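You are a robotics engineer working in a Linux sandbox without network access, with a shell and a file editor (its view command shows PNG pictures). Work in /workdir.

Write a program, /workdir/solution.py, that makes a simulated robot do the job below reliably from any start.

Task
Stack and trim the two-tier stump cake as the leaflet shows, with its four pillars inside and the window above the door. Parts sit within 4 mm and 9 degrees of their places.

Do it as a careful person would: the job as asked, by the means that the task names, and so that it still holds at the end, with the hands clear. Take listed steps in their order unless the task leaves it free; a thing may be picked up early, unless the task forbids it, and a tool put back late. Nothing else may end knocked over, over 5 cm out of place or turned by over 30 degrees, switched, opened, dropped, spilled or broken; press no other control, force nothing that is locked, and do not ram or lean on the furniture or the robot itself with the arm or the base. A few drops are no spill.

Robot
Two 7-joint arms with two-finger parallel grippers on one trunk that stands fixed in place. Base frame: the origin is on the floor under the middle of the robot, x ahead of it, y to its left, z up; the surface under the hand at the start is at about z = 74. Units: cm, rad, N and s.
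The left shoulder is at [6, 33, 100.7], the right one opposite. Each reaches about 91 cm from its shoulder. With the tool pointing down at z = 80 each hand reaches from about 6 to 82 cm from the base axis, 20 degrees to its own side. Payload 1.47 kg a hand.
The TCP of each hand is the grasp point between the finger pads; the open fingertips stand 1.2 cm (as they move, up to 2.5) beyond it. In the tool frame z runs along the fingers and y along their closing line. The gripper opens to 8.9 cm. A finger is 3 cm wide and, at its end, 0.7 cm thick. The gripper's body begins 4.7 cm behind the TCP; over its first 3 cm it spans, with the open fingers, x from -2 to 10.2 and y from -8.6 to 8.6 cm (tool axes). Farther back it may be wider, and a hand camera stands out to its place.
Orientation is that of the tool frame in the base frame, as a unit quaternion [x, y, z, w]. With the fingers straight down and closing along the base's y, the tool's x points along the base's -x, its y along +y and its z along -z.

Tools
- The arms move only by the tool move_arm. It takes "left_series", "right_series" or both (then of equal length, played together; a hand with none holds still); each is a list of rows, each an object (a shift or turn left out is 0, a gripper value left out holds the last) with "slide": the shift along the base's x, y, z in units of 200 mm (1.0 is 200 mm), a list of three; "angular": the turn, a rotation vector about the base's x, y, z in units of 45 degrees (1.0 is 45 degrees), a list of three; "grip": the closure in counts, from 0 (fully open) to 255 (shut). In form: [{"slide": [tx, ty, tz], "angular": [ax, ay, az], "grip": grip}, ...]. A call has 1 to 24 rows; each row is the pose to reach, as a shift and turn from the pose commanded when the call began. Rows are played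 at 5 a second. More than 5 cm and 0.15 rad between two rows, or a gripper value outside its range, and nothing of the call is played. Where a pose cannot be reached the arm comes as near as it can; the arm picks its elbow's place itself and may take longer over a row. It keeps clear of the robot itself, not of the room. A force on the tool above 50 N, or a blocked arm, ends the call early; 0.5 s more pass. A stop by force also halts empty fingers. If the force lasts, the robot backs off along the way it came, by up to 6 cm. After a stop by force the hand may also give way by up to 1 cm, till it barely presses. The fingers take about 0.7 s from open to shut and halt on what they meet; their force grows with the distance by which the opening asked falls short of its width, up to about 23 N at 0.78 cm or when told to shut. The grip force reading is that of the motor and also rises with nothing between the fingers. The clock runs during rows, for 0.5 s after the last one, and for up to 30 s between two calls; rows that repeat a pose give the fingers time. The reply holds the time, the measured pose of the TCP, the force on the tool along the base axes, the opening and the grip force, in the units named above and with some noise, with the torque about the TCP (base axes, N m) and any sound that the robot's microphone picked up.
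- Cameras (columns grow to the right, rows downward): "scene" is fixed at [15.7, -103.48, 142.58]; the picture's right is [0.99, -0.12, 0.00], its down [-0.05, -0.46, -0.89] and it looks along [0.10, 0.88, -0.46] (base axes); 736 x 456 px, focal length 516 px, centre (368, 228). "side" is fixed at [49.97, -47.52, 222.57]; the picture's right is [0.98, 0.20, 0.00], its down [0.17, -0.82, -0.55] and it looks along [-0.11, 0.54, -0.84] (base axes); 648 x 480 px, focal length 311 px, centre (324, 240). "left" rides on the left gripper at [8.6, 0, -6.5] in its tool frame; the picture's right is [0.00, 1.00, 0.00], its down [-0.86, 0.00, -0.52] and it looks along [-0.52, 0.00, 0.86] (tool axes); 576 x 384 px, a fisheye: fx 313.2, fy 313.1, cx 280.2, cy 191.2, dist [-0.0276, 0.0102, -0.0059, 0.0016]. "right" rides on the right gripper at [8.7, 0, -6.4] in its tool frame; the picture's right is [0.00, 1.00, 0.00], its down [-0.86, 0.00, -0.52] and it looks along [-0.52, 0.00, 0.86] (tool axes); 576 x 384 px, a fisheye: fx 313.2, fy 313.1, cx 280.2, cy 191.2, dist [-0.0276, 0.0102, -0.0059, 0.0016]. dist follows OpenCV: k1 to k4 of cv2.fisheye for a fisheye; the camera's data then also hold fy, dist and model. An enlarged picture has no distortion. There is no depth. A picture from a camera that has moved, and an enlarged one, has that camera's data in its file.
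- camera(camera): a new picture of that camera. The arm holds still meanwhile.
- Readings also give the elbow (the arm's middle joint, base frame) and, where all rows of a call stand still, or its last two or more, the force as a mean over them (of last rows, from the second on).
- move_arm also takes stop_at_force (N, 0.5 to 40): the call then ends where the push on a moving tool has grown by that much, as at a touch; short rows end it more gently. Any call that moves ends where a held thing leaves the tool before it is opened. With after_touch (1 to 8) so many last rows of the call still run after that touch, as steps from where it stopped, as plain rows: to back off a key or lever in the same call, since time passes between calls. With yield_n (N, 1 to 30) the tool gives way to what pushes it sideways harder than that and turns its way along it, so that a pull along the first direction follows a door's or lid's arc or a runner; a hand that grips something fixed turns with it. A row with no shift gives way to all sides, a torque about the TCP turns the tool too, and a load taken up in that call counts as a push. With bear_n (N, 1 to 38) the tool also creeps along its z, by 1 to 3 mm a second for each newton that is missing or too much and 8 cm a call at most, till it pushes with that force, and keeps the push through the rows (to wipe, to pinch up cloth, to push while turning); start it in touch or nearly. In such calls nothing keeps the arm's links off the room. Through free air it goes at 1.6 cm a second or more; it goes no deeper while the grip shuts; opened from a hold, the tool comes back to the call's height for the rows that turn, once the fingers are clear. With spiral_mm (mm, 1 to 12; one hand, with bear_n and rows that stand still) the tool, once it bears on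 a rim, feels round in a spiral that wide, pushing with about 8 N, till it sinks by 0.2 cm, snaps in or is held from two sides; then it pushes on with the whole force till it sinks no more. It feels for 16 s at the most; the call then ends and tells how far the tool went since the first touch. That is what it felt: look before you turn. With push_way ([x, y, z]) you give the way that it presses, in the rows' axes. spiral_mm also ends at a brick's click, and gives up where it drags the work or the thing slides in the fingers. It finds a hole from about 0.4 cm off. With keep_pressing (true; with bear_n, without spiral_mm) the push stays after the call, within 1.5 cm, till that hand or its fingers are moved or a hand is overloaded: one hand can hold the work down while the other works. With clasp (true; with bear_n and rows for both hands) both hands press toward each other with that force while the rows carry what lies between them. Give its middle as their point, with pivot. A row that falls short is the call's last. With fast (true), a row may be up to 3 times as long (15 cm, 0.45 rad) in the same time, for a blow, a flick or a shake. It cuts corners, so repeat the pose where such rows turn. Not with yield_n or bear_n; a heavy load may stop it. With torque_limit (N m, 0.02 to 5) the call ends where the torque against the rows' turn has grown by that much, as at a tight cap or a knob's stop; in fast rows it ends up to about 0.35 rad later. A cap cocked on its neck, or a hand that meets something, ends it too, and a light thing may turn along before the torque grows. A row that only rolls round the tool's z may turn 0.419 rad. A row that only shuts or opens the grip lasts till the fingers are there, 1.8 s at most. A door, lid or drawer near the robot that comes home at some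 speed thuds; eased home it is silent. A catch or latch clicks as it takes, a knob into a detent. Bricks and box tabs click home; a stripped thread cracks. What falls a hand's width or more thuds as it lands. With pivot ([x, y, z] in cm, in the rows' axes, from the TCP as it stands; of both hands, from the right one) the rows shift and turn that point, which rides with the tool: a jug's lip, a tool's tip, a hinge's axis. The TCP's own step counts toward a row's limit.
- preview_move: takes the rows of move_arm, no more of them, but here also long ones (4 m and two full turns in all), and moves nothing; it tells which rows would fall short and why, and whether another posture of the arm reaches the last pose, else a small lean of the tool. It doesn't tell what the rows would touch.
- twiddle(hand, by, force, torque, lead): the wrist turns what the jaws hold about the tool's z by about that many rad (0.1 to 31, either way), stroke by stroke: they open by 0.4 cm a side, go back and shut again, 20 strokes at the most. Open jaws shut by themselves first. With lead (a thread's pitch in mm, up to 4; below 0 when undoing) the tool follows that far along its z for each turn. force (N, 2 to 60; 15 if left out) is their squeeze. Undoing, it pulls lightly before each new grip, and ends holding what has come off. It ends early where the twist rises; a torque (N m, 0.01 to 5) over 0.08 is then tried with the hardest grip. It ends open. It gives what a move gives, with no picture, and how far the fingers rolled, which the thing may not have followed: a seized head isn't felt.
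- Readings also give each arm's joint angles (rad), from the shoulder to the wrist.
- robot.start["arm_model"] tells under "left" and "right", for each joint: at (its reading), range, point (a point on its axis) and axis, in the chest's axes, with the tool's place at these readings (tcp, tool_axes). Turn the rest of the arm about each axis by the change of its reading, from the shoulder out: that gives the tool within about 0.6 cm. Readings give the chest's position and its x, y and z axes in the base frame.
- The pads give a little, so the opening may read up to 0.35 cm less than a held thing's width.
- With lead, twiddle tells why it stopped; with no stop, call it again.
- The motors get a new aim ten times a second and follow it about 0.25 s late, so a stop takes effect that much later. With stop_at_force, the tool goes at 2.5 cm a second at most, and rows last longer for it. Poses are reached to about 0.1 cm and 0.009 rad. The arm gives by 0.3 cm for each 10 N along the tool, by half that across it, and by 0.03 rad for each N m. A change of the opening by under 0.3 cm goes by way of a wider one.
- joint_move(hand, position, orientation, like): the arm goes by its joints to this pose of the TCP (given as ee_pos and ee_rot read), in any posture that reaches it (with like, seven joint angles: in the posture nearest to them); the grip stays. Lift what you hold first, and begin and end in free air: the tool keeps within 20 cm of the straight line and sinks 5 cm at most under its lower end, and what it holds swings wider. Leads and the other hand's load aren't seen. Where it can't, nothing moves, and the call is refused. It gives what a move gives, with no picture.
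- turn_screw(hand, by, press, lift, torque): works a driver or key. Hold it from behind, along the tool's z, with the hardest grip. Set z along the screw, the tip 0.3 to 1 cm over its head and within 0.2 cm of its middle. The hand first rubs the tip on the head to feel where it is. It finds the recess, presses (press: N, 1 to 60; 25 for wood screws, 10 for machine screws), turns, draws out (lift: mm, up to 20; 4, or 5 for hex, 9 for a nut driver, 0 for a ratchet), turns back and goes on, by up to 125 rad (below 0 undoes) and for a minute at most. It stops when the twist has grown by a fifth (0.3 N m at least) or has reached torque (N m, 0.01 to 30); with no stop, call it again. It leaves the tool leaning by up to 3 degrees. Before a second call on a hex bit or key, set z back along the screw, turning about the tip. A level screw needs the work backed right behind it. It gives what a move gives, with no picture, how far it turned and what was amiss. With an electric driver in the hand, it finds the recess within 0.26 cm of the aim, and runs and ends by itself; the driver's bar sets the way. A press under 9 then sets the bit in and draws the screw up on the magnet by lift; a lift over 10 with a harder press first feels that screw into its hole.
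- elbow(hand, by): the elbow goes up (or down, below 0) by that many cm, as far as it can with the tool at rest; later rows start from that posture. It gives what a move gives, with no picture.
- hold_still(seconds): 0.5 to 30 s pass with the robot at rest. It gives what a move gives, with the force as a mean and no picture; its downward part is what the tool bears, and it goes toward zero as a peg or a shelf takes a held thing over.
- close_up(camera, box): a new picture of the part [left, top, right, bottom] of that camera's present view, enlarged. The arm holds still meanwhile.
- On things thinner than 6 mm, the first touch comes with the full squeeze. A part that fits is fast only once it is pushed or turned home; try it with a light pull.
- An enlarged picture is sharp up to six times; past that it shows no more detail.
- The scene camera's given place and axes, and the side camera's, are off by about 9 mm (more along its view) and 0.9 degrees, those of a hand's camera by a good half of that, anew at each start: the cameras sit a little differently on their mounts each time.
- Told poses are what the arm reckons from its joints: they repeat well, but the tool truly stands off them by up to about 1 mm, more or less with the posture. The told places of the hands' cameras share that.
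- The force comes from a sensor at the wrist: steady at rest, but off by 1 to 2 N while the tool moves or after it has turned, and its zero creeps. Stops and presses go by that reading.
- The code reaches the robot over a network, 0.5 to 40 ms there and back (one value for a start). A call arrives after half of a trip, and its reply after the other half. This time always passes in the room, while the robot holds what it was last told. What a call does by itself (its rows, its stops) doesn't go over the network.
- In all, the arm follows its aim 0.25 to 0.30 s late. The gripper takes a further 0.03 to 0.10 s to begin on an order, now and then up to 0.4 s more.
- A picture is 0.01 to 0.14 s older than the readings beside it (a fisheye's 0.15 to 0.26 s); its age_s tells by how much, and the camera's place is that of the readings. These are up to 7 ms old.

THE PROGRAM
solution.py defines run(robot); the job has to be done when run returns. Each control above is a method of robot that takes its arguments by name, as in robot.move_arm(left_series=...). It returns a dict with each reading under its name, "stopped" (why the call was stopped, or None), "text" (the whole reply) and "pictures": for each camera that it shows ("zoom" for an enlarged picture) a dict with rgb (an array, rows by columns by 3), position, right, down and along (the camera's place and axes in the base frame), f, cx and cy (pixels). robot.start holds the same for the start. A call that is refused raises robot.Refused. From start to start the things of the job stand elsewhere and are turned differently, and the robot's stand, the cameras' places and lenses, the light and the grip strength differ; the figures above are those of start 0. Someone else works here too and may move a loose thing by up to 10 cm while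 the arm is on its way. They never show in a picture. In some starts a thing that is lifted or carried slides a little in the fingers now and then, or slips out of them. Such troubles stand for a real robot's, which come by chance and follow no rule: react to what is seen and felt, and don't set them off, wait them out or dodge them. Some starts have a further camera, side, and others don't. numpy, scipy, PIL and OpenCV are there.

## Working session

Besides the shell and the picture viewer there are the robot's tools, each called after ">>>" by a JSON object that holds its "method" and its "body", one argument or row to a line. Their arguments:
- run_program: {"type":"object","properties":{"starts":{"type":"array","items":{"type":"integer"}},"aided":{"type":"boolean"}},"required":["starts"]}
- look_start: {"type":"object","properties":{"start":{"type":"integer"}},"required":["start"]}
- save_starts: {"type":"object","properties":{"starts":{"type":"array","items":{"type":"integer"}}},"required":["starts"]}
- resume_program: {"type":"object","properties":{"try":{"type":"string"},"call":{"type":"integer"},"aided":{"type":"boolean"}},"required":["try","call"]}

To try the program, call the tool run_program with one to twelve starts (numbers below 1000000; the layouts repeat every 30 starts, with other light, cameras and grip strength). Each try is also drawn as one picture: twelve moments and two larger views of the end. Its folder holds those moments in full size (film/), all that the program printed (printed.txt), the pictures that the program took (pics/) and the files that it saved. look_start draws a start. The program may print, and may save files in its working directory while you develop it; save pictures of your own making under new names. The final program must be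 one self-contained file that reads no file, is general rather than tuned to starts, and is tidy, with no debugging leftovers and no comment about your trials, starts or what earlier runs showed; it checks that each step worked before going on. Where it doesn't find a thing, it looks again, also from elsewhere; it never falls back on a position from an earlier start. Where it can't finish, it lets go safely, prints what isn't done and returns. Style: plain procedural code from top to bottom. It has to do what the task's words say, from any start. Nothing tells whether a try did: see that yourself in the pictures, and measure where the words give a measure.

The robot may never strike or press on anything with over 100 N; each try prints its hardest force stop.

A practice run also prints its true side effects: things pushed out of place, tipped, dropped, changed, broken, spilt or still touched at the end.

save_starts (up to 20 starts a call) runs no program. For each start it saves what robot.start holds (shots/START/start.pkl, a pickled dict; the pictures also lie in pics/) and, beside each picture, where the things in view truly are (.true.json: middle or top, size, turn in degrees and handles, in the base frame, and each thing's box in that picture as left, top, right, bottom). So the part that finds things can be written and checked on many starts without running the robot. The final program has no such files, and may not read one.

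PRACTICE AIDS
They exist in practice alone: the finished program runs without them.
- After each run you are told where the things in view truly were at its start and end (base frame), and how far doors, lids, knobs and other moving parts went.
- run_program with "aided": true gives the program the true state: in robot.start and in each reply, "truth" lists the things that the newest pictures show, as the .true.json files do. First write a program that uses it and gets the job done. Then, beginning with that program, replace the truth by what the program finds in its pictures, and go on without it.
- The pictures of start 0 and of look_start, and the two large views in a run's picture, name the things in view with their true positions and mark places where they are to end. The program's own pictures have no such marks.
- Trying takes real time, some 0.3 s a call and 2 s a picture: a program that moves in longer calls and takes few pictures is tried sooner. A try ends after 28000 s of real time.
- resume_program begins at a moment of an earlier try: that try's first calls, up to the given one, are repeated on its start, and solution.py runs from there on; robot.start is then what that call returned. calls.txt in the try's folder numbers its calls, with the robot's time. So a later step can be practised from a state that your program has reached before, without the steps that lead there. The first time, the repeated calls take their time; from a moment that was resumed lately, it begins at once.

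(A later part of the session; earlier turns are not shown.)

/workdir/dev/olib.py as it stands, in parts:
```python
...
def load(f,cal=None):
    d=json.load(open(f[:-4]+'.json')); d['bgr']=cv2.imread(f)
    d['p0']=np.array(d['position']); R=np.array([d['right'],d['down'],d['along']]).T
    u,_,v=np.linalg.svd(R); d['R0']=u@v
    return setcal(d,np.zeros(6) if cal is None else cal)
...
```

>>> {"method": "run_program", "body": {
  "starts": [61,62,64,65,66,67,68,69,77,78,79,76],
  "aided": true
}}

```text
start 61: the program ran to its end; ended at 856 s after 527 calls; force stops 0; side effects: none; picture: runs/022_start61/film.png
truly, at the start (base frame, cm): large stump tier middle [46.5, -5.0, 79.1], turned -92.0 degrees; cake pillar middle [59.3, 31.3, 79.1], turned -88.0 degrees; cake pillar middle [59.5, 26.1, 79.1], turned -88.0 degrees; cake pillar middle [59.6, 20.9, 79.1], turned -88.0 degrees; cake pillar middle [59.8, 15.7, 79.1], turned -88.0 degrees; small stump tier middle [50.9, -36.1, 80.6], turned -88.0 degrees; beeswax candle middle [53.9, 26.3, 78.2], turned -88.0 degrees; beeswax candle middle [54.0, 22.3, 78.2], turned -88.0 degrees; beeswax candle middle [54.1, 18.3, 78.2], turned -88.0 degrees; marzipan toadstool middle [30.6, 14.4, 75.0], turned -157.0 degrees; marzipan toadstool middle [45.9, 37.7, 75.0], turned 122.0 degrees; marzipan shelf fungus middle [35.5, -32.6, 75.5], turned 176.0 degrees; marzipan shelf fungus middle [27.8, -41.1, 74.7], turned -78.0 degrees; marzipan shelf fungus middle [38.4, -51.9, 74.7], turned -147.0 degrees; marzipan fairy door middle [40.7, 29.1, 76.6], turned -159.0 degrees; marble door board middle [38.2, 20.0, 74.4], turned -90.0 degrees
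truly, at the end (base frame, cm): large stump tier middle [46.5, -5.0, 79.1], turned -92.0 degrees; cake pillar middle [50.6, -3.0, 79.8], turned -131.0 degrees; cake pillar middle [50.5, -7.3, 79.8], turned -148.0 degrees; cake pillar middle [46.4, -2.9, 79.8], turned -86.0 degrees; cake pillar middle [46.3, -7.1, 79.8], turned -33.0 degrees; small stump tier middle [48.5, -5.1, 87.0], turned -92.0 degrees; beeswax candle middle [47.1, -5.1, 92.4], turned 79.0 degrees; beeswax candle middle [49.0, -2.7, 92.4], turned 28.0 degrees; beeswax candle middle [48.9, -7.5, 92.4], turned -77.0 degrees; marzipan toadstool middle [40.6, -9.8, 85.1], turned -163.0 degrees; marzipan toadstool middle [41.2, 0.4, 85.1], turned 94.0 degrees; marzipan shelf fungus middle [39.5, -11.5, 81.0], turned -47.0 degrees; marzipan shelf fungus middle [40.0, 1.9, 80.4], turned -137.0 degrees; marzipan shelf fungus middle [42.5, -13.6, 78.2], turned -24.0 degrees; marzipan fairy door middle [37.2, -4.6, 77.8], turned -92.0 degrees; marble marzipan board middle [39.1, -32.4, 74.4], turned -91.0 degrees
The cake is stacked and trimmed.
calls 527 sim 856 real 1150 robot 1057 flags 1 ['plan_for -> right fam17 c5.0 final False w5.7 pick [26.61, -']

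start 62: the program ran to its end; ended at 936 s after 584 calls; force stops 0; side effects: none; picture: runs/022_start62/film.png
truly, at the start (base frame, cm): large stump tier middle [59.9, 4.0, 79.1], turned -91.0 degrees; cake pillar middle [64.4, 40.1, 79.1], turned -93.0 degrees; cake pillar middle [64.2, 34.9, 79.1], turned -93.0 degrees; cake pillar middle [63.9, 29.7, 79.1], turned -93.0 degrees; cake pillar middle [63.7, 24.5, 79.1], turned -93.0 degrees; small stump tier middle [65.3, -22.0, 80.6], turned -69.0 degrees; beeswax candle middle [58.6, 35.6, 78.2], turned -93.0 degrees; beeswax candle middle [58.4, 31.6, 78.2], turned -93.0 degrees; beeswax candle middle [58.2, 27.6, 78.2], turned -93.0 degrees; marzipan toadstool middle [47.6, 29.8, 75.8], turned 166.0 degrees; marzipan toadstool middle [71.5, 33.8, 75.0], turned 11.0 degrees; marzipan shelf fungus middle [46.7, -36.9, 75.2], turned 96.0 degrees; marzipan shelf fungus middle [47.5, -29.6, 75.7], turned -110.0 degrees; marzipan shelf fungus middle [59.1, -36.5, 75.3], turned 47.0 degrees; marzipan fairy door middle [40.2, 13.2, 76.6], turned 60.0 degrees; marble door board middle [46.8, 33.8, 74.4], turned -70.0 degrees
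truly, at the end (base frame, cm): large stump tier middle [59.9, 4.0, 79.1], turned -91.0 degrees; cake pillar middle [64.1, 6.0, 79.8], turned -30.0 degrees; cake pillar middle [64.0, 1.8, 79.8], turned -30.0 degrees; cake pillar middle [59.8, 6.0, 79.8], turned -102.0 degrees; cake pillar middle [59.8, 1.9, 79.8], turned -54.0 degrees; small stump tier middle [62.0, 3.9, 87.0], turned -91.0 degrees; beeswax candle middle [60.6, 3.9, 92.4], turned -45.0 degrees; beeswax candle middle [62.4, 6.2, 92.4], turned -90.0 degrees; beeswax candle middle [62.4, 1.5, 92.4], turned -1.0 degrees; marzipan toadstool middle [54.1, -1.1, 85.1], turned 150.0 degrees; marzipan toadstool middle [54.4, 9.2, 85.1], turned 28.0 degrees; marzipan shelf fungus middle [56.2, -4.8, 78.2], turned -23.0 degrees; marzipan shelf fungus middle [53.1, -2.7, 81.0], turned -46.0 degrees; marzipan shelf fungus middle [53.3, 10.8, 80.4], turned -136.0 degrees; marzipan fairy door middle [50.6, 4.1, 77.8], turned -90.0 degrees; marble door board middle [46.8, 33.8, 74.4], turned -70.0 degrees
The cake is stacked and trimmed.
calls 584 sim 936 real 1245 robot 1147 flags 3 ['plan_for -> right fam24 c2.7 final False w5.0 pick [40.53, 1', 'grasp -> False open 5.93 gf 0.1 at [58.98, -36.4, 75.21] h46', 'inspect -> FALSE']

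start 64: the program ran to its end; ended at 985 s after 642 calls; force stops 0; side effects: none; picture: runs/022_start64/film.png
truly, at the start (base frame, cm): large stump tier middle [52.0, -0.1, 79.1], turned -89.0 degrees; cake pillar middle [63.2, 40.9, 79.1], turned -88.0 degrees; cake pillar middle [63.4, 35.7, 79.1], turned -88.0 degrees; cake pillar middle [63.6, 30.5, 79.1], turned -88.0 degrees; cake pillar middle [63.8, 25.3, 79.1], turned -88.0 degrees; small stump tier middle [61.6, -31.9, 80.6], turned -111.0 degrees; beeswax candle middle [57.8, 35.9, 78.2], turned -88.0 degrees; beeswax candle middle [57.9, 31.9, 78.2], turned -88.0 degrees; beeswax candle middle [58.1, 27.9, 78.2], turned -88.0 degrees; marzipan toadstool middle [35.6, 28.8, 75.0], turned 47.0 degrees; marzipan toadstool middle [49.1, 18.5, 75.0], turned 178.0 degrees; marzipan shelf fungus middle [33.0, -9.4, 74.7], turned 39.0 degrees; marzipan shelf fungus middle [58.1, -17.7, 74.7], turned -90.0 degrees; marzipan shelf fungus middle [47.9, -45.7, 74.7], turned 179.0 degrees; marzipan fairy door middle [47.7, 37.7, 76.6], turned -144.0 degrees; marble door board middle [43.8, 27.5, 74.4], turned -115.0 degrees
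truly, at the end (base frame, cm): large stump tier middle [52.0, -0.1, 79.1], turned -89.0 degrees; cake pillar middle [56.1, 2.1, 79.8], turned -124.0 degrees; cake pillar middle [56.2, -2.1, 79.8], turned -113.0 degrees; cake pillar middle [51.9, 2.0, 79.8], turned -126.0 degrees; cake pillar middle [51.9, -2.1, 79.8], turned -128.0 degrees; small stump tier middle [54.1, 0.0, 87.0], turned -90.0 degrees; beeswax candle middle [52.7, 0.0, 92.4], turned -120.0 degrees; beeswax candle middle [54.5, 2.4, 92.4], turned -89.0 degrees; beeswax candle middle [54.5, -2.4, 92.4], turned 150.0 degrees; marzipan toadstool middle [46.3, -5.2, 85.1], turned 109.0 degrees; marzipan toadstool middle [46.4, 5.1, 85.1], turned 106.0 degrees; marzipan shelf fungus middle [45.2, 6.6, 80.4], turned -134.0 degrees; marzipan shelf fungus middle [45.4, -6.9, 81.0], turned -44.0 degrees; marzipan shelf fungus middle [48.5, -8.9, 78.2], turned -21.0 degrees; marzipan fairy door middle [42.7, -0.2, 77.8], turned -89.0 degrees; marble marzipan board middle [42.2, -28.5, 74.4], turned -90.0 degrees
The cake is stacked and trimmed.
calls 642 sim 985 real 1422 robot 1329 flags 3 ['feel_in -> FAILED', 'sits -> FALSE partly [-0.07, -0.46, -0.06, -0.4, -0.4, -0.0]', 'sits -> FALSE partly [0.06, -0.29, -0.17, 2.2, -0.2, -0.5] E']

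start 65: the program ran to its end; ended at 921 s after 573 calls; force stops 0; side effects: none; picture: runs/022_start65/film.png
truly, at the start (base frame, cm): large stump tier middle [52.5, 11.1, 79.1], turned -92.0 degrees; cake pillar middle [63.9, 45.7, 79.1], turned -96.0 degrees; cake pillar middle [63.3, 40.5, 79.1], turned -96.0 degrees; cake pillar middle [62.8, 35.3, 79.1], turned -96.0 degrees; cake pillar middle [62.3, 30.1, 79.1], turned -96.0 degrees; small stump tier middle [60.8, -17.6, 80.6], turned -96.0 degrees; beeswax candle middle [57.8, 41.4, 78.2], turned -96.0 degrees; beeswax candle middle [57.4, 37.5, 78.2], turned -96.0 degrees; beeswax candle middle [57.0, 33.5, 78.2], turned -96.0 degrees; marzipan toadstool middle [47.7, 55.4, 75.0], turned -46.0 degrees; marzipan toadstool middle [44.4, 36.1, 75.8], turned -17.0 degrees; marzipan shelf fungus middle [35.5, -6.8, 75.1], turned 100.0 degrees; marzipan shelf fungus middle [34.5, -21.2, 75.2], turned 177.0 degrees; marzipan shelf fungus middle [61.6, -29.9, 74.7], turned -78.0 degrees; marzipan fairy door middle [37.9, 42.5, 75.9], turned 37.0 degrees; marble marzipan board middle [41.3, -18.2, 74.4], turned -93.0 degrees
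truly, at the end (base frame, cm): large stump tier middle [52.5, 11.1, 79.1], turned -92.0 degrees; cake pillar middle [56.7, 13.0, 79.8], turned 28.0 degrees; cake pillar middle [56.6, 8.9, 79.8], turned 94.0 degrees; cake pillar middle [52.4, 13.2, 79.8], turned 74.0 degrees; cake pillar middle [52.3, 8.9, 79.8], turned 109.0 degrees; small stump tier middle [54.6, 10.9, 87.0], turned -92.0 degrees; beeswax candle middle [53.2, 11.0, 92.4], turned 137.0 degrees; beeswax candle middle [55.0, 13.4, 92.4], turned -137.0 degrees; beeswax candle middle [54.9, 8.5, 92.4], turned -62.0 degrees; marzipan toadstool middle [46.7, 6.3, 85.1], turned 95.0 degrees; marzipan toadstool middle [47.1, 16.5, 85.1], turned -2.0 degrees; marzipan shelf fungus middle [45.9, 18.0, 80.4], turned -137.0 degrees; marzipan shelf fungus middle [45.6, 4.5, 81.0], turned -47.0 degrees; marzipan shelf fungus middle [48.6, 2.4, 78.2], turned -24.0 degrees; marzipan fairy door middle [43.2, 11.4, 77.8], turned -91.0 degrees; marble door board middle [43.1, 33.1, 74.4], turned -108.0 degrees
The cake is stacked and trimmed.
calls 573 sim 921 real 1257 robot 1146 flags 3 ['insert -> FALSE', 'go_to_best -> FAILED', 'inspect -> FALSE']

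start 66: the program ran to its end; ended at 955 s after 597 calls; force stops 0; side effects: none; picture: runs/022_start66/film.png
truly, at the start (base frame, cm): large stump tier middle [58.5, -3.9, 79.1], turned -90.0 degrees; cake pillar middle [65.5, 31.8, 79.1], turned -86.0 degrees; cake pillar middle [65.9, 26.6, 79.1], turned -86.0 degrees; cake pillar middle [66.3, 21.4, 79.1], turned -86.0 degrees; cake pillar middle [66.7, 16.3, 79.1], turned -86.0 degrees; small stump tier middle [59.6, -26.2, 80.6], turned -87.0 degrees; beeswax candle middle [60.3, 26.6, 78.2], turned -86.0 degrees; beeswax candle middle [60.6, 22.6, 78.2], turned -86.0 degrees; beeswax candle middle [60.9, 18.7, 78.2], turned -86.0 degrees; marzipan toadstool middle [46.9, 38.6, 75.0], turned -97.0 degrees; marzipan toadstool middle [38.9, 7.3, 75.0], turned 170.0 degrees; marzipan shelf fungus middle [39.0, -5.6, 74.7], turned -28.0 degrees; marzipan shelf fungus middle [39.8, -17.4, 74.7], turned -117.0 degrees; marzipan shelf fungus middle [51.0, -47.1, 75.5], turned -33.0 degrees; marzipan fairy door middle [45.4, 14.4, 76.6], turned 19.0 degrees; marble door board middle [48.2, 20.0, 74.4], turned -90.0 degrees
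truly, at the end (base frame, cm): large stump tier middle [58.5, -3.9, 79.1], turned -90.0 degrees; cake pillar middle [62.6, -1.9, 79.8], turned -149.0 degrees; cake pillar middle [62.6, -6.0, 79.8], turned -112.0 degrees; cake pillar middle [58.4, -1.8, 79.8], turned -104.0 degrees; cake pillar middle [58.4, -6.0, 79.8], turned -113.0 degrees; small stump tier middle [60.5, -3.9, 87.0], turned -90.0 degrees; beeswax candle middle [59.2, -3.9, 92.4], turned -148.0 degrees; beeswax candle middle [61.0, -1.5, 92.4], turned -88.0 degrees; beeswax candle middle [61.0, -6.3, 92.4], turned -135.0 degrees; marzipan toadstool middle [53.0, 1.4, 85.1], turned 11.0 degrees; marzipan toadstool middle [52.7, -8.9, 85.1], turned 136.0 degrees; marzipan shelf fungus middle [51.8, 2.8, 80.4], turned -135.0 degrees; marzipan shelf fungus middle [51.8, -10.7, 81.0], turned -45.0 degrees; marzipan shelf fungus middle [54.9, -12.7, 78.2], turned -23.0 degrees; marzipan fairy door middle [49.2, -3.7, 77.8], turned -90.0 degrees; marble marzipan board middle [46.6, -36.3, 74.4], turned -87.0 degrees
The cake is stacked and trimmed.
calls 597 sim 955 real 1418 robot 1325 flags 2 ['plan_for -> left fam13 c3.3 final False w5.0 pick [45.62, 14', 'sits -> FALSE partly [-0.02, -0.37, -0.07, -0.1, 0.5, -0.1] ']

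start 67: the program ran to its end; ended at 944 s after 587 calls; force stops 0; side effects: none; picture: runs/022_start67/film.png
truly, at the start (base frame, cm): large stump tier middle [51.8, 3.6, 79.1], turned -90.0 degrees; cake pillar middle [60.9, 38.8, 79.1], turned -93.0 degrees; cake pillar middle [60.6, 33.6, 79.1], turned -93.0 degrees; cake pillar middle [60.4, 28.4, 79.1], turned -93.0 degrees; cake pillar middle [60.1, 23.2, 79.1], turned -93.0 degrees; small stump tier middle [58.1, -26.0, 80.6], turned -66.0 degrees; beeswax candle middle [55.1, 34.3, 78.2], turned -93.0 degrees; beeswax candle middle [54.8, 30.3, 78.2], turned -93.0 degrees; beeswax candle middle [54.6, 26.3, 78.2], turned -93.0 degrees; marzipan toadstool middle [34.4, 17.8, 75.0], turned 164.0 degrees; marzipan toadstool middle [41.4, 20.7, 75.0], turned 105.0 degrees; marzipan shelf fungus middle [33.9, -36.5, 74.7], turned 41.0 degrees; marzipan shelf fungus middle [39.5, -25.1, 75.5], turned 74.0 degrees; marzipan shelf fungus middle [33.8, -13.2, 74.7], turned 89.0 degrees; marzipan fairy door middle [56.4, 48.5, 76.6], turned -69.0 degrees; marble marzipan board middle [44.5, -25.4, 74.4], turned -96.0 degrees
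truly, at the end (base frame, cm): large stump tier middle [51.8, 3.6, 79.1], turned -90.0 degrees; small stump tier middle [53.8, 3.6, 87.0], turned -90.0 degrees; beeswax candle middle [52.4, 3.6, 92.4], turned 61.0 degrees; beeswax candle middle [54.2, 6.0, 92.4], turned 90.0 degrees; beeswax candle middle [54.2, 1.2, 92.4], turned -135.0 degrees; marzipan toadstool middle [46.0, -1.4, 85.1], turned 88.0 degrees; marzipan toadstool middle [46.2, 8.9, 85.1], turned -2.0 degrees; marzipan shelf fungus middle [45.0, -3.1, 81.0], turned -45.0 degrees; marzipan shelf fungus middle [48.2, -5.1, 78.2], turned -23.0 degrees; marzipan shelf fungus middle [45.1, 10.4, 80.4], turned -135.0 degrees; marzipan fairy door middle [42.1, 3.7, 77.8], turned -90.0 degrees; marble door board middle [43.2, 30.0, 74.4], turned -90.0 degrees
The cake is stacked and trimmed.
calls 587 sim 944 real 1255 robot 1154 flags 3 ['grasp -> False open 6.01 gf 0.2 at [33.59, -13.21, 74.63] h8', 'plan_for -> right fam13 c4.5 final False w5.7 pick [34.73, -', 'inspect -> FALSE']

start 68: the program ran to its end; ended at 873 s after 531 calls; force stops 0; side effects: none; picture: runs/022_start68/film.png
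truly, at the start (base frame, cm): large stump tier middle [58.9, 6.7, 79.1], turned -91.0 degrees; cake pillar middle [67.3, 42.2, 79.1], turned -86.0 degrees; cake pillar middle [67.6, 37.0, 79.1], turned -86.0 degrees; cake pillar middle [67.9, 31.8, 79.1], turned -86.0 degrees; cake pillar middle [68.2, 26.6, 79.1], turned -86.0 degrees; small stump tier middle [63.2, -20.4, 80.6], turned -98.0 degrees; beeswax candle middle [62.0, 37.0, 78.2], turned -86.0 degrees; beeswax candle middle [62.2, 33.0, 78.2], turned -86.0 degrees; beeswax candle middle [62.5, 29.0, 78.2], turned -86.0 degrees; marzipan toadstool middle [48.6, 26.7, 75.8], turned -120.0 degrees; marzipan toadstool middle [40.7, 27.2, 75.3], turned -129.0 degrees; marzipan shelf fungus middle [39.1, -25.9, 74.7], turned -29.0 degrees; marzipan shelf fungus middle [43.2, -12.0, 75.5], turned 173.0 degrees; marzipan shelf fungus middle [50.2, -34.4, 75.5], turned -140.0 degrees; marzipan fairy door middle [45.3, 41.3, 76.6], turned 80.0 degrees; marble marzipan board middle [48.0, -22.3, 74.4], turned -91.0 degrees
truly, at the end (base frame, cm): large stump tier middle [58.9, 6.7, 79.1], turned -91.0 degrees; cake pillar middle [63.1, 8.7, 79.8], turned -113.0 degrees; cake pillar middle [63.1, 4.5, 79.8], turned -25.0 degrees; cake pillar middle [58.9, 8.8, 79.8], turned -145.0 degrees; cake pillar middle [58.9, 4.6, 79.8], turned -116.0 degrees; small stump tier middle [61.1, 6.6, 87.0], turned -91.0 degrees; beeswax candle middle [59.7, 6.6, 92.4], turned -107.0 degrees; beeswax candle middle [61.6, 9.1, 92.4], turned 44.0 degrees; beeswax candle middle [61.4, 4.2, 92.4], turned -61.0 degrees; marzipan toadstool middle [53.1, 1.8, 85.1], turned 74.0 degrees; marzipan toadstool middle [53.5, 11.9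, 85.1], turned 138.0 degrees; marzipan shelf fungus middle [52.3, 13.5, 80.4], turned -136.0 degrees; marzipan shelf fungus middle [52.1, 0.1, 81.0], turned -46.0 degrees; marzipan shelf fungus middle [55.1, -2.0, 78.2], turned -23.0 degrees; marzipan fairy door middle [49.6, 6.9, 77.8], turned -91.0 degrees
The cake is stacked and trimmed.
calls 531 sim 873 real 1199 robot 1114 flags 0 []

start 69: the program ran to its end; ended at 543 s after 303 calls; force stops 0; side effects: none; picture: runs/022_start69/film.png
truly, at the start (base frame, cm): large stump tier middle [59.0, 9.9, 79.1], turned -96.0 degrees; cake pillar middle [63.5, 50.8, 79.1], turned -86.0 degrees; cake pillar middle [63.9, 45.6, 79.1], turned -86.0 degrees; cake pillar middle [64.2, 40.4, 79.1], turned -86.0 degrees; cake pillar middle [64.6, 35.2, 79.1], turned -86.0 degrees; small stump tier middle [60.0, -20.3, 80.6], turned -72.0 degrees; beeswax candle middle [58.2, 45.6, 78.2], turned -86.0 degrees; beeswax candle middle [58.5, 41.6, 78.2], turned -86.0 degrees; beeswax candle middle [58.8, 37.6, 78.2], turned -86.0 degrees; marzipan toadstool middle [70.3, 27.4, 75.0], turned 94.0 degrees; marzipan toadstool middle [75.0, 43.0, 75.0], turned -108.0 degrees; marzipan shelf fungus middle [46.1, -38.3, 74.7], turned -41.0 degrees; marzipan shelf fungus middle [38.8, 4.9, 74.7], turned -88.0 degrees; marzipan shelf fungus middle [57.3, -36.9, 74.7], turned 178.0 degrees; marzipan fairy door middle [39.7, 15.9, 76.6], turned -176.0 degrees; marble marzipan board middle [47.2, -18.5, 74.4], turned -90.0 degrees
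truly, at the end (base frame, cm): large stump tier middle [59.0, 9.9, 79.1], turned -96.0 degrees; cake pillar middle [63.3, 11.5, 79.8], turned -69.0 degrees; cake pillar middle [62.8, 7.3, 79.8], turned -110.0 degrees; cake pillar middle [59.1, 12.0, 79.8], turned -126.0 degrees; cake pillar middle [58.6, 7.8, 79.8], turned -167.0 degrees; small stump tier middle [49.2, -5.1, 78.3], turned 97.0 degrees; beeswax candle middle [58.2, 45.6, 78.2], turned -86.0 degrees; beeswax candle middle [58.5, 41.6, 78.2], turned -86.0 degrees; beeswax candle middle [58.8, 37.6, 78.2], turned -86.0 degrees; marzipan toadstool middle [70.3, 27.4, 75.0], turned 94.0 degrees; marzipan toadstool middle [75.0, 43.0, 75.0], turned -108.0 degrees; marzipan shelf fungus middle [46.1, -38.3, 74.7], turned -41.0 degrees; marzipan shelf fungus middle [38.8, 4.9, 74.7], turned -88.0 degrees; marzipan shelf fungus middle [57.3, -36.9, 74.7], turned 178.0 degrees; marzipan fairy door middle [39.7, 15.9, 76.6], turned -176.0 degrees; marble door board middle [48.2, 35.0, 74.4], turned -90.0 degrees
Not done: tier, door, fungus, fungus, fungus, toadstool, toadstool, candle, candle, candle
calls 303 sim 543 real 901 robot 748 flags 6 ['glide -> FALSE', 'free_move -> FAILED right to [53.86, 10.44, 104.38] h180.0 t', 'measure_base -> False ERR [-0.14, -0.12, -0.02] yaw -96/-96 ', 'insert -> FALSE']

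start 77: the program ran to its end; ended at 837 s after 516 calls; force stops 0; side effects: none; picture: runs/022_start77/film.png
truly, at the start (base frame, cm): large stump tier middle [54.0, 4.0, 79.1], turned -88.0 degrees; cake pillar middle [64.4, 40.3, 79.1], turned -90.0 degrees; cake pillar middle [64.4, 35.1, 79.1], turned -90.0 degrees; cake pillar middle [64.4, 29.9, 79.1], turned -90.0 degrees; cake pillar middle [64.3, 24.7, 79.1], turned -90.0 degrees; small stump tier middle [57.0, -37.6, 77.6], turned 151.0 degrees; beeswax candle middle [58.8, 35.5, 78.2], turned -90.0 degrees; beeswax candle middle [58.8, 31.5, 78.2], turned -90.0 degrees; beeswax candle middle [58.8, 27.5, 78.2], turned -90.0 degrees; marzipan toadstool middle [50.6, 47.1, 75.0], turned -81.0 degrees; marzipan toadstool middle [34.5, 20.0, 75.0], turned 15.0 degrees; marzipan shelf fungus middle [35.3, 6.6, 74.7], turned 150.0 degrees; marzipan shelf fungus middle [45.8, -23.5, 75.5], turned -52.0 degrees; marzipan shelf fungus middle [41.2, -35.8, 75.5], turned 135.0 degrees; marzipan fairy door middle [49.6, 32.9, 77.4], turned -131.0 degrees; marble door board middle [46.0, 29.4, 74.4], turned -90.0 degrees
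truly, at the end (base frame, cm): large stump tier middle [54.0, 4.0, 79.1], turned -88.0 degrees; cake pillar middle [58.0, 6.2, 79.8], turned -133.0 degrees; cake pillar middle [58.2, 2.0, 79.8], turned -85.0 degrees; cake pillar middle [53.9, 6.1, 79.8], turned -118.0 degrees; cake pillar middle [54.0, 1.8, 79.8], turned -113.0 degrees; small stump tier middle [56.1, 4.0, 87.0], turned -88.0 degrees; beeswax candle middle [54.7, 4.0, 92.4], turned -147.0 degrees; beeswax candle middle [56.5, 6.5, 92.4], turned 17.0 degrees; beeswax candle middle [56.6, 1.7, 92.4], turned 18.0 degrees; marzipan toadstool middle [48.4, 9.1, 85.1], turned 96.0 degrees; marzipan toadstool middle [48.5, -1.2, 85.1], turned 79.0 degrees; marzipan shelf fungus middle [50.6, -4.8, 78.2], turned -21.0 degrees; marzipan shelf fungus middle [47.5, -2.9, 81.0], turned -44.0 degrees; marzipan shelf fungus middle [47.1, 10.6, 80.4], turned -134.0 degrees; marzipan fairy door middle [44.7, 3.7, 77.8], turned -88.0 degrees; marble door board middle [46.0, 29.4, 74.4], turned -90.0 degrees
The cake is stacked and trimmed.
calls 516 sim 836 real 1125 robot 1033 flags 0 []

start 78: the program ran to its end; ended at 1277 s after 749 calls; force stops 0; side effects: none; picture: runs/022_start78/film.png
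truly, at the start (base frame, cm): large stump tier middle [52.3, 5.4, 79.1], turned -90.0 degrees; cake pillar middle [61.6, 40.8, 79.1], turned -88.0 degrees; cake pillar middle [61.8, 35.6, 79.1], turned -88.0 degrees; cake pillar middle [62.0, 30.4, 79.1], turned -88.0 degrees; cake pillar middle [62.1, 25.2, 79.1], turned -88.0 degrees; small stump tier middle [57.3, -23.6, 80.6], turned -95.0 degrees; beeswax candle middle [56.2, 35.8, 78.2], turned -88.0 degrees; beeswax candle middle [56.3, 31.8, 78.2], turned -88.0 degrees; beeswax candle middle [56.4, 27.8, 78.2], turned -88.0 degrees; marzipan toadstool middle [49.6, 29.0, 75.5], turned -95.0 degrees; marzipan toadstool middle [36.0, 37.0, 75.0], turned -109.0 degrees; marzipan shelf fungus middle [37.1, -41.8, 74.7], turned -51.0 degrees; marzipan shelf fungus middle [40.8, -11.9, 75.5], turned -92.0 degrees; marzipan shelf fungus middle [57.4, -38.0, 74.7], turned -19.0 degrees; marzipan fairy door middle [33.7, 13.7, 76.6], turned 167.0 degrees; marble marzipan board middle [42.2, -23.5, 74.4], turned -90.0 degrees
truly, at the end (base frame, cm): large stump tier middle [52.3, 5.4, 79.1], turned -90.0 degrees; cake pillar middle [56.5, 7.5, 79.8], turned -128.0 degrees; cake pillar middle [56.4, 3.3, 79.8], turned -149.0 degrees; cake pillar middle [52.2, 7.5, 79.8], turned -147.0 degrees; cake pillar middle [52.3, 3.3, 79.8], turned -117.0 degrees; small stump tier middle [54.4, 5.4, 87.0], turned -90.0 degrees; beeswax candle middle [53.0, 5.3, 92.4], turned -120.0 degrees; beeswax candle middle [54.8, 7.7, 92.4], turned -150.0 degrees; beeswax candle middle [54.8, 3.0, 92.4], turned -60.0 degrees; marzipan toadstool middle [46.5, 0.4, 85.1], turned 74.0 degrees; marzipan toadstool middle [46.8, 10.6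, 85.1], turned -2.0 degrees; marzipan shelf fungus middle [45.6, 12.1, 80.4], turned -135.0 degrees; marzipan shelf fungus middle [45.6, -1.3, 81.0], turned -45.0 degrees; marzipan shelf fungus middle [48.6, -3.4, 78.2], turned -23.0 degrees; marzipan fairy door middle [43.0, 5.5, 77.8], turned -91.0 degrees
The cake is stacked and trimmed.
calls 749 sim 1277 real 1768 robot 1530 flags 12 ['grasp -> False open 5.01 gf 0.1 at [33.74, 13.72, 76.76] h16', 'inspect -> FALSE', 'inspect -> FALSE', 'plan_for -> right fam0 c8.4 final False w6.0 pick [38.95, -1']

start 79: the program ran to its end; ended at 1200 s after 781 calls; force stops 0; side effects: none; picture: runs/022_start79/film.png
truly, at the start (base frame, cm): large stump tier middle [62.0, 5.7, 79.1], turned -87.0 degrees; cake pillar middle [73.6, 43.4, 79.1], turned -86.0 degrees; cake pillar middle [74.0, 38.2, 79.1], turned -86.0 degrees; cake pillar middle [74.3, 33.0, 79.1], turned -86.0 degrees; cake pillar middle [74.6, 27.8, 79.1], turned -86.0 degrees; small stump tier middle [70.7, -19.4, 80.6], turned -89.0 degrees; beeswax candle middle [68.3, 38.2, 78.2], turned -86.0 degrees; beeswax candle middle [68.6, 34.2, 78.2], turned -86.0 degrees; beeswax candle middle [68.9, 30.2, 78.2], turned -86.0 degrees; marzipan toadstool middle [47.3, 43.1, 75.0], turned -43.0 degrees; marzipan toadstool middle [57.6, 27.6, 75.8], turned -141.0 degrees; marzipan shelf fungus middle [72.0, -31.3, 74.7], turned -127.0 degrees; marzipan shelf fungus middle [45.9, -26.4, 75.1], turned -102.0 degrees; marzipan shelf fungus middle [58.0, -27.3, 75.4], turned 131.0 degrees; marzipan fairy door middle [43.1, 10.1, 76.6], turned 4.0 degrees; marble marzipan board middle [52.3, -25.5, 74.4], turned -88.0 degrees
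truly, at the end (base frame, cm): large stump tier middle [62.0, 5.7, 79.1], turned -87.0 degrees; cake pillar middle [66.0, 8.0, 79.8], turned -127.0 degrees; cake pillar middle [66.3, 3.9, 79.8], turned -117.0 degrees; cake pillar middle [61.8, 7.9, 79.8], turned -58.0 degrees; cake pillar middle [62.0, 3.6, 79.8], turned -18.0 degrees; small stump tier middle [64.1, 5.8, 87.0], turned -86.0 degrees; beeswax candle middle [62.6, 5.7, 92.4], turned 94.0 degrees; beeswax candle middle [64.4, 8.2, 92.4], turned -147.0 degrees; beeswax candle middle [64.6, 3.4, 92.4], turned 123.0 degrees; marzipan toadstool middle [56.6, 0.4, 85.1], turned 151.0 degrees; marzipan toadstool middle [56.2, 10.6, 85.1], turned 122.0 degrees; marzipan shelf fungus middle [58.8, -3.2, 78.2], turned -20.0 degrees; marzipan shelf fungus middle [55.0, 12.2, 80.4], turned -132.0 degrees; marzipan shelf fungus middle [55.6, -1.3, 81.0], turned -42.0 degrees; marzipan fairy door middle [52.6, 5.3, 77.8], turned -88.0 degrees
The cake is stacked and trimmed.
calls 781 sim 1200 real 1838 robot 1751 flags 8 ['feel_in -> FAILED', 'feel_in -> FAILED', 'insert -> FALSE', 'feel_in -> FAILED']

start 76: the program ran to its end; ended at 922 s after 557 calls; force stops 0; side effects: none; picture: runs/022_start76/film.png
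truly, at the start (base frame, cm): large stump tier middle [59.8, 8.7, 79.1], turned -88.0 degrees; cake pillar middle [65.5, 47.4, 79.1], turned -93.0 degrees; cake pillar middle [65.3, 42.2, 79.1], turned -93.0 degrees; cake pillar middle [65.0, 37.0, 79.1], turned -93.0 degrees; cake pillar middle [64.8, 31.8, 79.1], turned -93.0 degrees; small stump tier middle [63.9, -22.5, 80.6], turned -112.0 degrees; beeswax candle middle [59.7, 42.9, 78.2], turned -93.0 degrees; beeswax candle middle [59.5, 38.9, 78.2], turned -93.0 degrees; beeswax candle middle [59.3, 34.9, 78.2], turned -93.0 degrees; marzipan toadstool middle [79.1, 38.2, 75.0], turned 112.0 degrees; marzipan toadstool middle [41.2, 23.7, 75.0], turned 87.0 degrees; marzipan shelf fungus middle [42.4, -36.1, 74.7], turned 29.0 degrees; marzipan shelf fungus middle [43.8, -22.5, 75.5], turned 25.0 degrees; marzipan shelf fungus middle [39.0, 0.7, 74.7], turned 127.0 degrees; marzipan fairy door middle [47.7, 34.1, 77.4], turned -153.0 degrees; marble door board middle [48.0, 38.5, 74.4], turned -102.0 degrees
truly, at the end (base frame, cm): large stump tier middle [59.8, 8.7, 79.1], turned -88.0 degrees; cake pillar middle [63.9, 10.9, 79.8], turned -134.0 degrees; cake pillar middle [64.0, 6.7, 79.8], turned -28.0 degrees; cake pillar middle [59.7, 10.8, 79.8], turned -151.0 degrees; cake pillar middle [59.8, 6.5, 79.8], turned 151.0 degrees; small stump tier middle [61.9, 8.7, 87.0], turned -88.0 degrees; beeswax candle middle [60.6, 8.7, 92.4], turned -119.0 degrees; beeswax candle middle [62.2, 11.1, 92.4], turned -164.0 degrees; beeswax candle middle [62.4, 6.4, 92.4], turned -88.0 degrees; marzipan toadstool middle [54.1, 13.7, 85.1], turned 97.0 degrees; marzipan toadstool middle [54.4, 3.4, 85.1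], turned 91.0 degrees; marzipan shelf fungus middle [56.7, -0.3, 78.2], turned -20.0 degrees; marzipan shelf fungus middle [52.8, 15.1, 80.4], turned -133.0 degrees; marzipan shelf fungus middle [53.4, 1.7, 81.0], turned -43.0 degrees; marzipan fairy door middle [50.5, 8.2, 77.8], turned -88.0 degrees; marble door board middle [48.0, 38.5, 74.4], turned -102.0 degrees
The cake is stacked and trimmed.
calls 557 sim 922 real 1256 robot 1162 flags 1 ['plan_for -> left fam384 c7.7 final False w2.5 pick [78.38, 3']
```

```bash
cd /workdir/dev; awk '$1>=170' ../runs/022_start69/log.txt | grep -v "recognise\|find_boards\|find_rack" | sed 's/  */ /g' | cut -c1-200 | head -50
```

```text
 179 284 find_tier -> tier [60.0, -20.6, 77.97] h-67.5 t0.0 0.87
 179 284 fit measure_anew [-0.21, 0.07, 0.05, 0.2, -0.0, -4.4] sup 0.98
 179 284 plan_for -> right fam3 c2.1 final True w8.9 pick [58.55, -21.31, 82.18] h-146.9 t179.8 put [59.27, 9.29, 88.48] h-170.9 t180.0
 183 289 fit grasp+ [-0.09, -0.07, 0.02, -0.4, 0.5, 0.0] sup 0.93
 188 301 grasp -> True open 8.36 gf 15.7 at [59.9, -20.46, 78.05] h-71.9 t0.5 ERR [-0.09, -0.14, 0.1] yaw -72/-72 tilt 0/0
 191 309 stop stopped in row 23 (right hand): the held thing left the tool; the commanded pose is now th None [59.73, -9.63, 93.95] F [0.4, -0.3, 0.0]
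 191 309 glide -> FALSE
 191 309 free_move -> FAILED right to [53.86, 10.44, 104.38] h180.0 t158.0 from [59.73, -9.63, 93.95] h-23.3 t171.6
 194 315 measure_base -> False ERR [-0.14, -0.12, -0.02] yaw -96/-96 tilt 0/0
 194 315 insert -> FALSE
 197 320 take_stock 
 224 352 find_tier -> cake [58.86, 9.78, 84.17] h-95.9 t0.0 0.67
 224 352 find_tier -> tier [72.96, 37.0, 84.97] h-112.5 t0.0 0.41
 224 352 take_stock 
 249 404 find_tier -> cake [58.86, 9.78, 84.17] h-95.9 t0.0 0.67
 249 404 find_tier -> tier [39.96, -52.4, 77.97] h-47.5 t0.0 0.42
 249 404 take_stock 
 275 461 find_tier -> cake [58.86, 9.78, 84.17] h-95.9 t0.0 0.68
 275 461 find_tier -> tier [66.96, -54.6, 76.47] h-142.5 t0.0 0.43
 275 461 take_stock 
 301 516 find_tier -> cake [58.86, 9.78, 84.17] h-95.9 t0.0 0.68
 301 516 find_tier -> tier [73.76, 34.8, 84.97] h-85.0 t0.0 0.41
 301 516 locate -> FALSE
 301 516 fit_part -> FAILED
```

View /workdir/runs/022_start69/film.png

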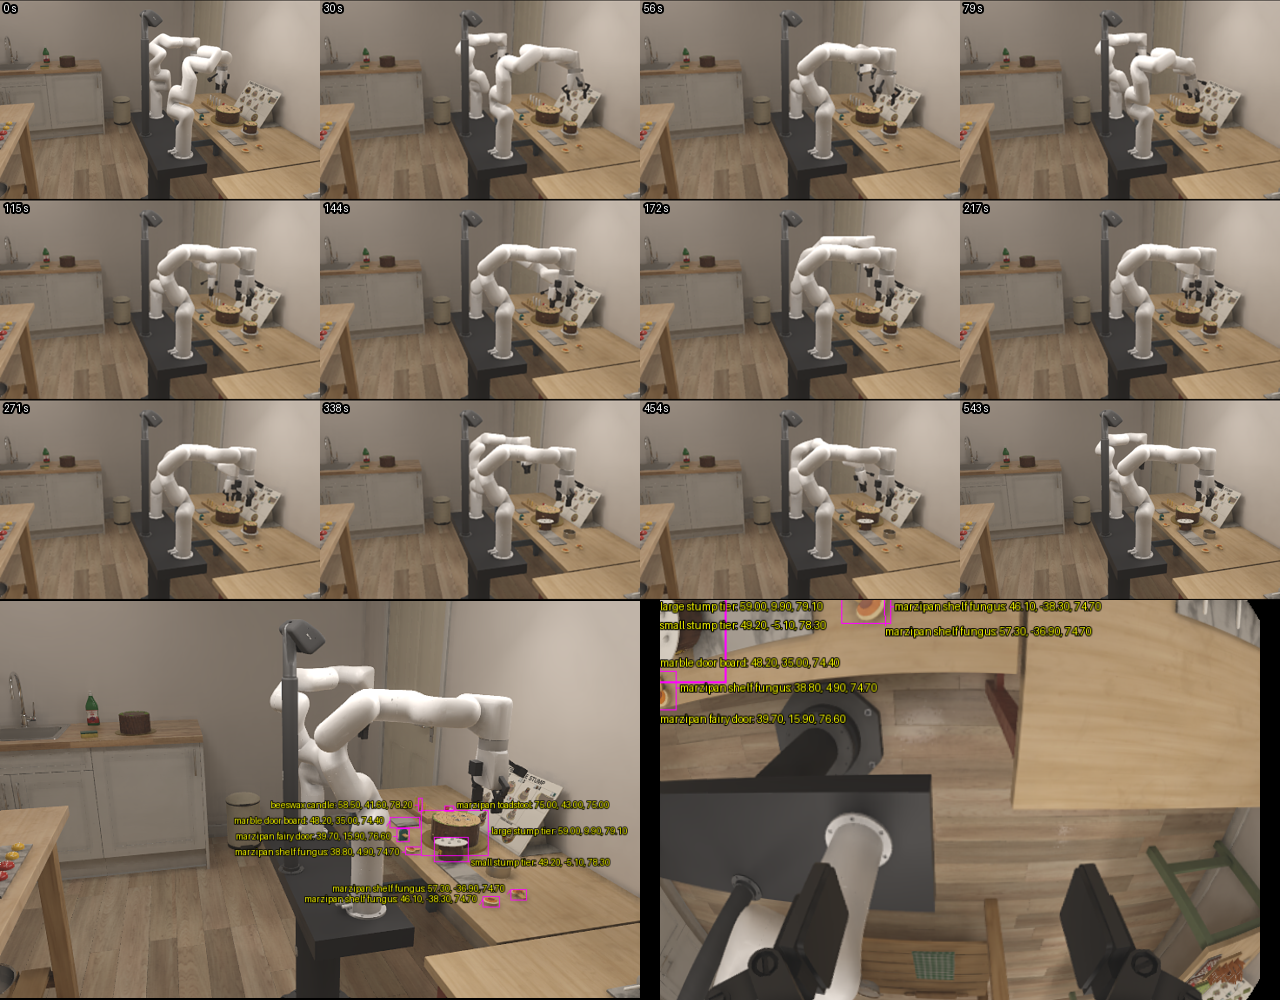

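```bash
cd /workdir/dev; python3 - <<'EOF'
import pickle,numpy as np
calls,start=pickle.load(open('/workdir/runs/022_start69/calls.pkl','rb'))
for n in range(184,195):
    c,kw,r=calls[n-1]
    rows=kw.get('right_series')
    print(n,c,{k:v for k,v in kw.items() if 'series' not in k},len(rows) if rows else '', rows[-1] if rows else '')
    print('    ',r['time_s'],r['right_ee_pos'],r['right_wrist_force'],r['right_ft_torque'],r['right_opening'],r['right_grip_force'],r['stopped'])
print(calls[190][2]['text'][:1500])
for r in calls[190][1]['right_series']: print(np.round(np.array(r['slide'])*20,1),np.round(np.array(r['angular'])*45,1),r.get('grip'))
EOF
grep -l "held thing left" ../runs/0*/log.txt | wc -l; for f in $(grep -l "held thing left" ../runs/0*/log.txt); do grep -B30 "held thing left" $f | grep "fit_part ===\|held thing left" | grep -B1 "held thing" | sed 's/  */ /g; s/stop stopped in//; s/the held thing left the tool; the commanded pose is now th//' | tr '\n' ' ' | sed "s#^#$(echo $f | cut -d/ -f3) #" | cut -c1-200; echo; done | grep -v '^$'
```

```text
184 move_arm {} 2 {'slide': [0.0038316069668223205, 0.0012760355623971265, -0.12258773317007865], 'angular': [-0.009018062434768012, 0.012578412880741907, -0.0038227937168296335]}
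     290.5 [56.74, -22.5, 86.72] [-0.1, 0.2, 0.1] [-0.03, 0.0, 0.01] 8.88 0.0 None
185 move_arm {'stop_at_force': 4} 10 {'slide': [-0.004605121649976241, -0.004449177454371345, -0.18558378808000028], 'angular': [0.0016032796920601355, -0.005517337532594027, -0.003826253989774016]}
     293.1 [56.58, -22.6, 83.03] [0.2, 0.1, -0.1] [-0.01, 0.03, -0.01] 8.88 0.0 None
186 move_arm {'stop_at_force': 3} 9 {'slide': [0.003163777540959245, 0.00016980446594274667, -0.04109171750852312], 'angular': [0.0007890689214765449, -0.0030618913619570223, 0.009763787168659199]}
     295.5 [56.66, -22.64, 82.15] [-0.1, 0.1, -0.1] [-0.02, -0.01, -0.01] 8.88 0.0 None
187 move_arm {'stop_at_force': 2.5} 15 {'slide': [0.09191575816214943, 0.06042606144358942, -0.0004295345071128054], 'angular': [2.9901384844869455e-19, 7.156196993684095e-19, -1.9169515708975408e-17]}
     299.1 [58.48, -21.37, 82.16] [-0.5, -0.2, 0.1] [0.05, -0.02, 0.01] 8.88 0.1 None
188 move_arm {} 2 {'grip': 29}
     300.8 [58.51, -21.38, 82.28] [-0.7, -0.5, 2.5] [0.06, 0.0, -0.02] 8.36 15.7 None
189 move_arm {'stop_at_force': 10} 6 {'slide': [0.0, 0.0, 0.15], 'angular': [-3.2070416116469636e-19, -9.1707332397579e-19, -6.871572551969972e-17]}
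     302.6 [58.52, -21.43, 85.19] [0.1, 0.1, -3.4] [-0.04, 0.06, 0.0] 8.36 14.1 None
190 move_arm {} 2 {'slide': [0.0, 0.0, 0.15], 'angular': [4.681694355984316e-19, 6.569757991615122e-19, 7.764811433739267e-17]}
     303.6 [58.53, -21.43, 88.13] [0.1, 0.0, -3.2] [-0.04, 0.07, -0.01] 8.36 14.7 None
191 move_arm {} 24 {'slide': [0.04623238257676725, 0.6854666079675371, 0.32380716098899354], 'angular': [-0.2654697580080623, 0.02248403924919827, 3.150900045834552]}
     309.4 [59.73, -9.67, 93.92] [0.4, -0.3, 0.0] [0.05, 0.1, -0.03] 7.85 0.1 stopped in row 23 (right hand): the held thing left the tool; the commanded pose is now the measured one
192 move_arm {} 17 {'slide': [-0.290796778064076, 0.6221499681264285, 0.856770442340764], 'angular': [0.7186917450342816, 0.25062968072802444, -2.0911236553711596]}
     314.1 [53.83, 2.9, 111.08] [0.4, 0.0, 0.0] [0.02, 0.08, 0.02] 7.85 0.1 None
193 move_arm {} 3 {'slide': [0.004916629384972638, -0.005709627545037632, -0.001075229539534206], 'angular': [-0.0067972470759507814, 4.51965133286731e-05, -0.00026598100046773706]}
     315.3 [53.92, 2.75, 111.06] [-0.1, 0.1, 0.1] [0.0, 0.0, -0.01] 7.85 0.1 None
194 close_up {'camera': 'right', 'box': [201, 0, 358, 156]}  
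9
009_start1  159 250 fit_part === tier  179 286 stop stopped (right hand): e measured None [50.94, -30.16, 92.18] F [0.7, 1.4, 2.0] 
010_start4  14 280  row 7 (right hand): e None [62.09, -34.21, 83.12] F [-0.3, 0.1, -2.6] 
012_start2  401 604  row 5 (left hand): e None [52.22, -4.25, 85.46] F [0.5, 0.0, -0.3] 
012_start4  160 263 fit_part === tier  180 300 stop stopped (right hand): e measured None [53.54, 0.19, 104.46] F [-0.6, -0.2, -1.1] 
012_start5  163 249 fit_part === tier  181 282  row 5 (right hand): e None [58.92, -17.04, 85.32] F [-1.5, 0.5, -0.5] 
015_start0  273 436 fit_part === fungus  293 468  row 8 (right hand): e None [52.64, -30.13, 88.06] F [-0.4, 0.4, -0.2] 
020_start45  249 385 fit_part === fungus  267 416  row 8 (right hand): e None [44.09, -24.8, 88.04] F [-0.1, 0.6, -0.1]  331 532 fit_part === fungus  352 566  row 7 (left hand): e None [44.52, -15.21,
021_start48  508 862  row 3 (right hand): e None [52.08, 6.21, 92.51] F [-1.6, 0.8, 3.0]  509 864  row 3 (right hand): e None [51.84, 5.46, 94.39] F [0.6, -0.6, 3.3] 
022_start69  169 271 fit_part === tier  191 309  row 23 (right hand):  None [59.73, -9.63, 93.95] F [0.4, -0.3, 0.0] Traceback (most recent call last):
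  File "<stdin>", line 7, in <module>
KeyError: 'time_s'
```

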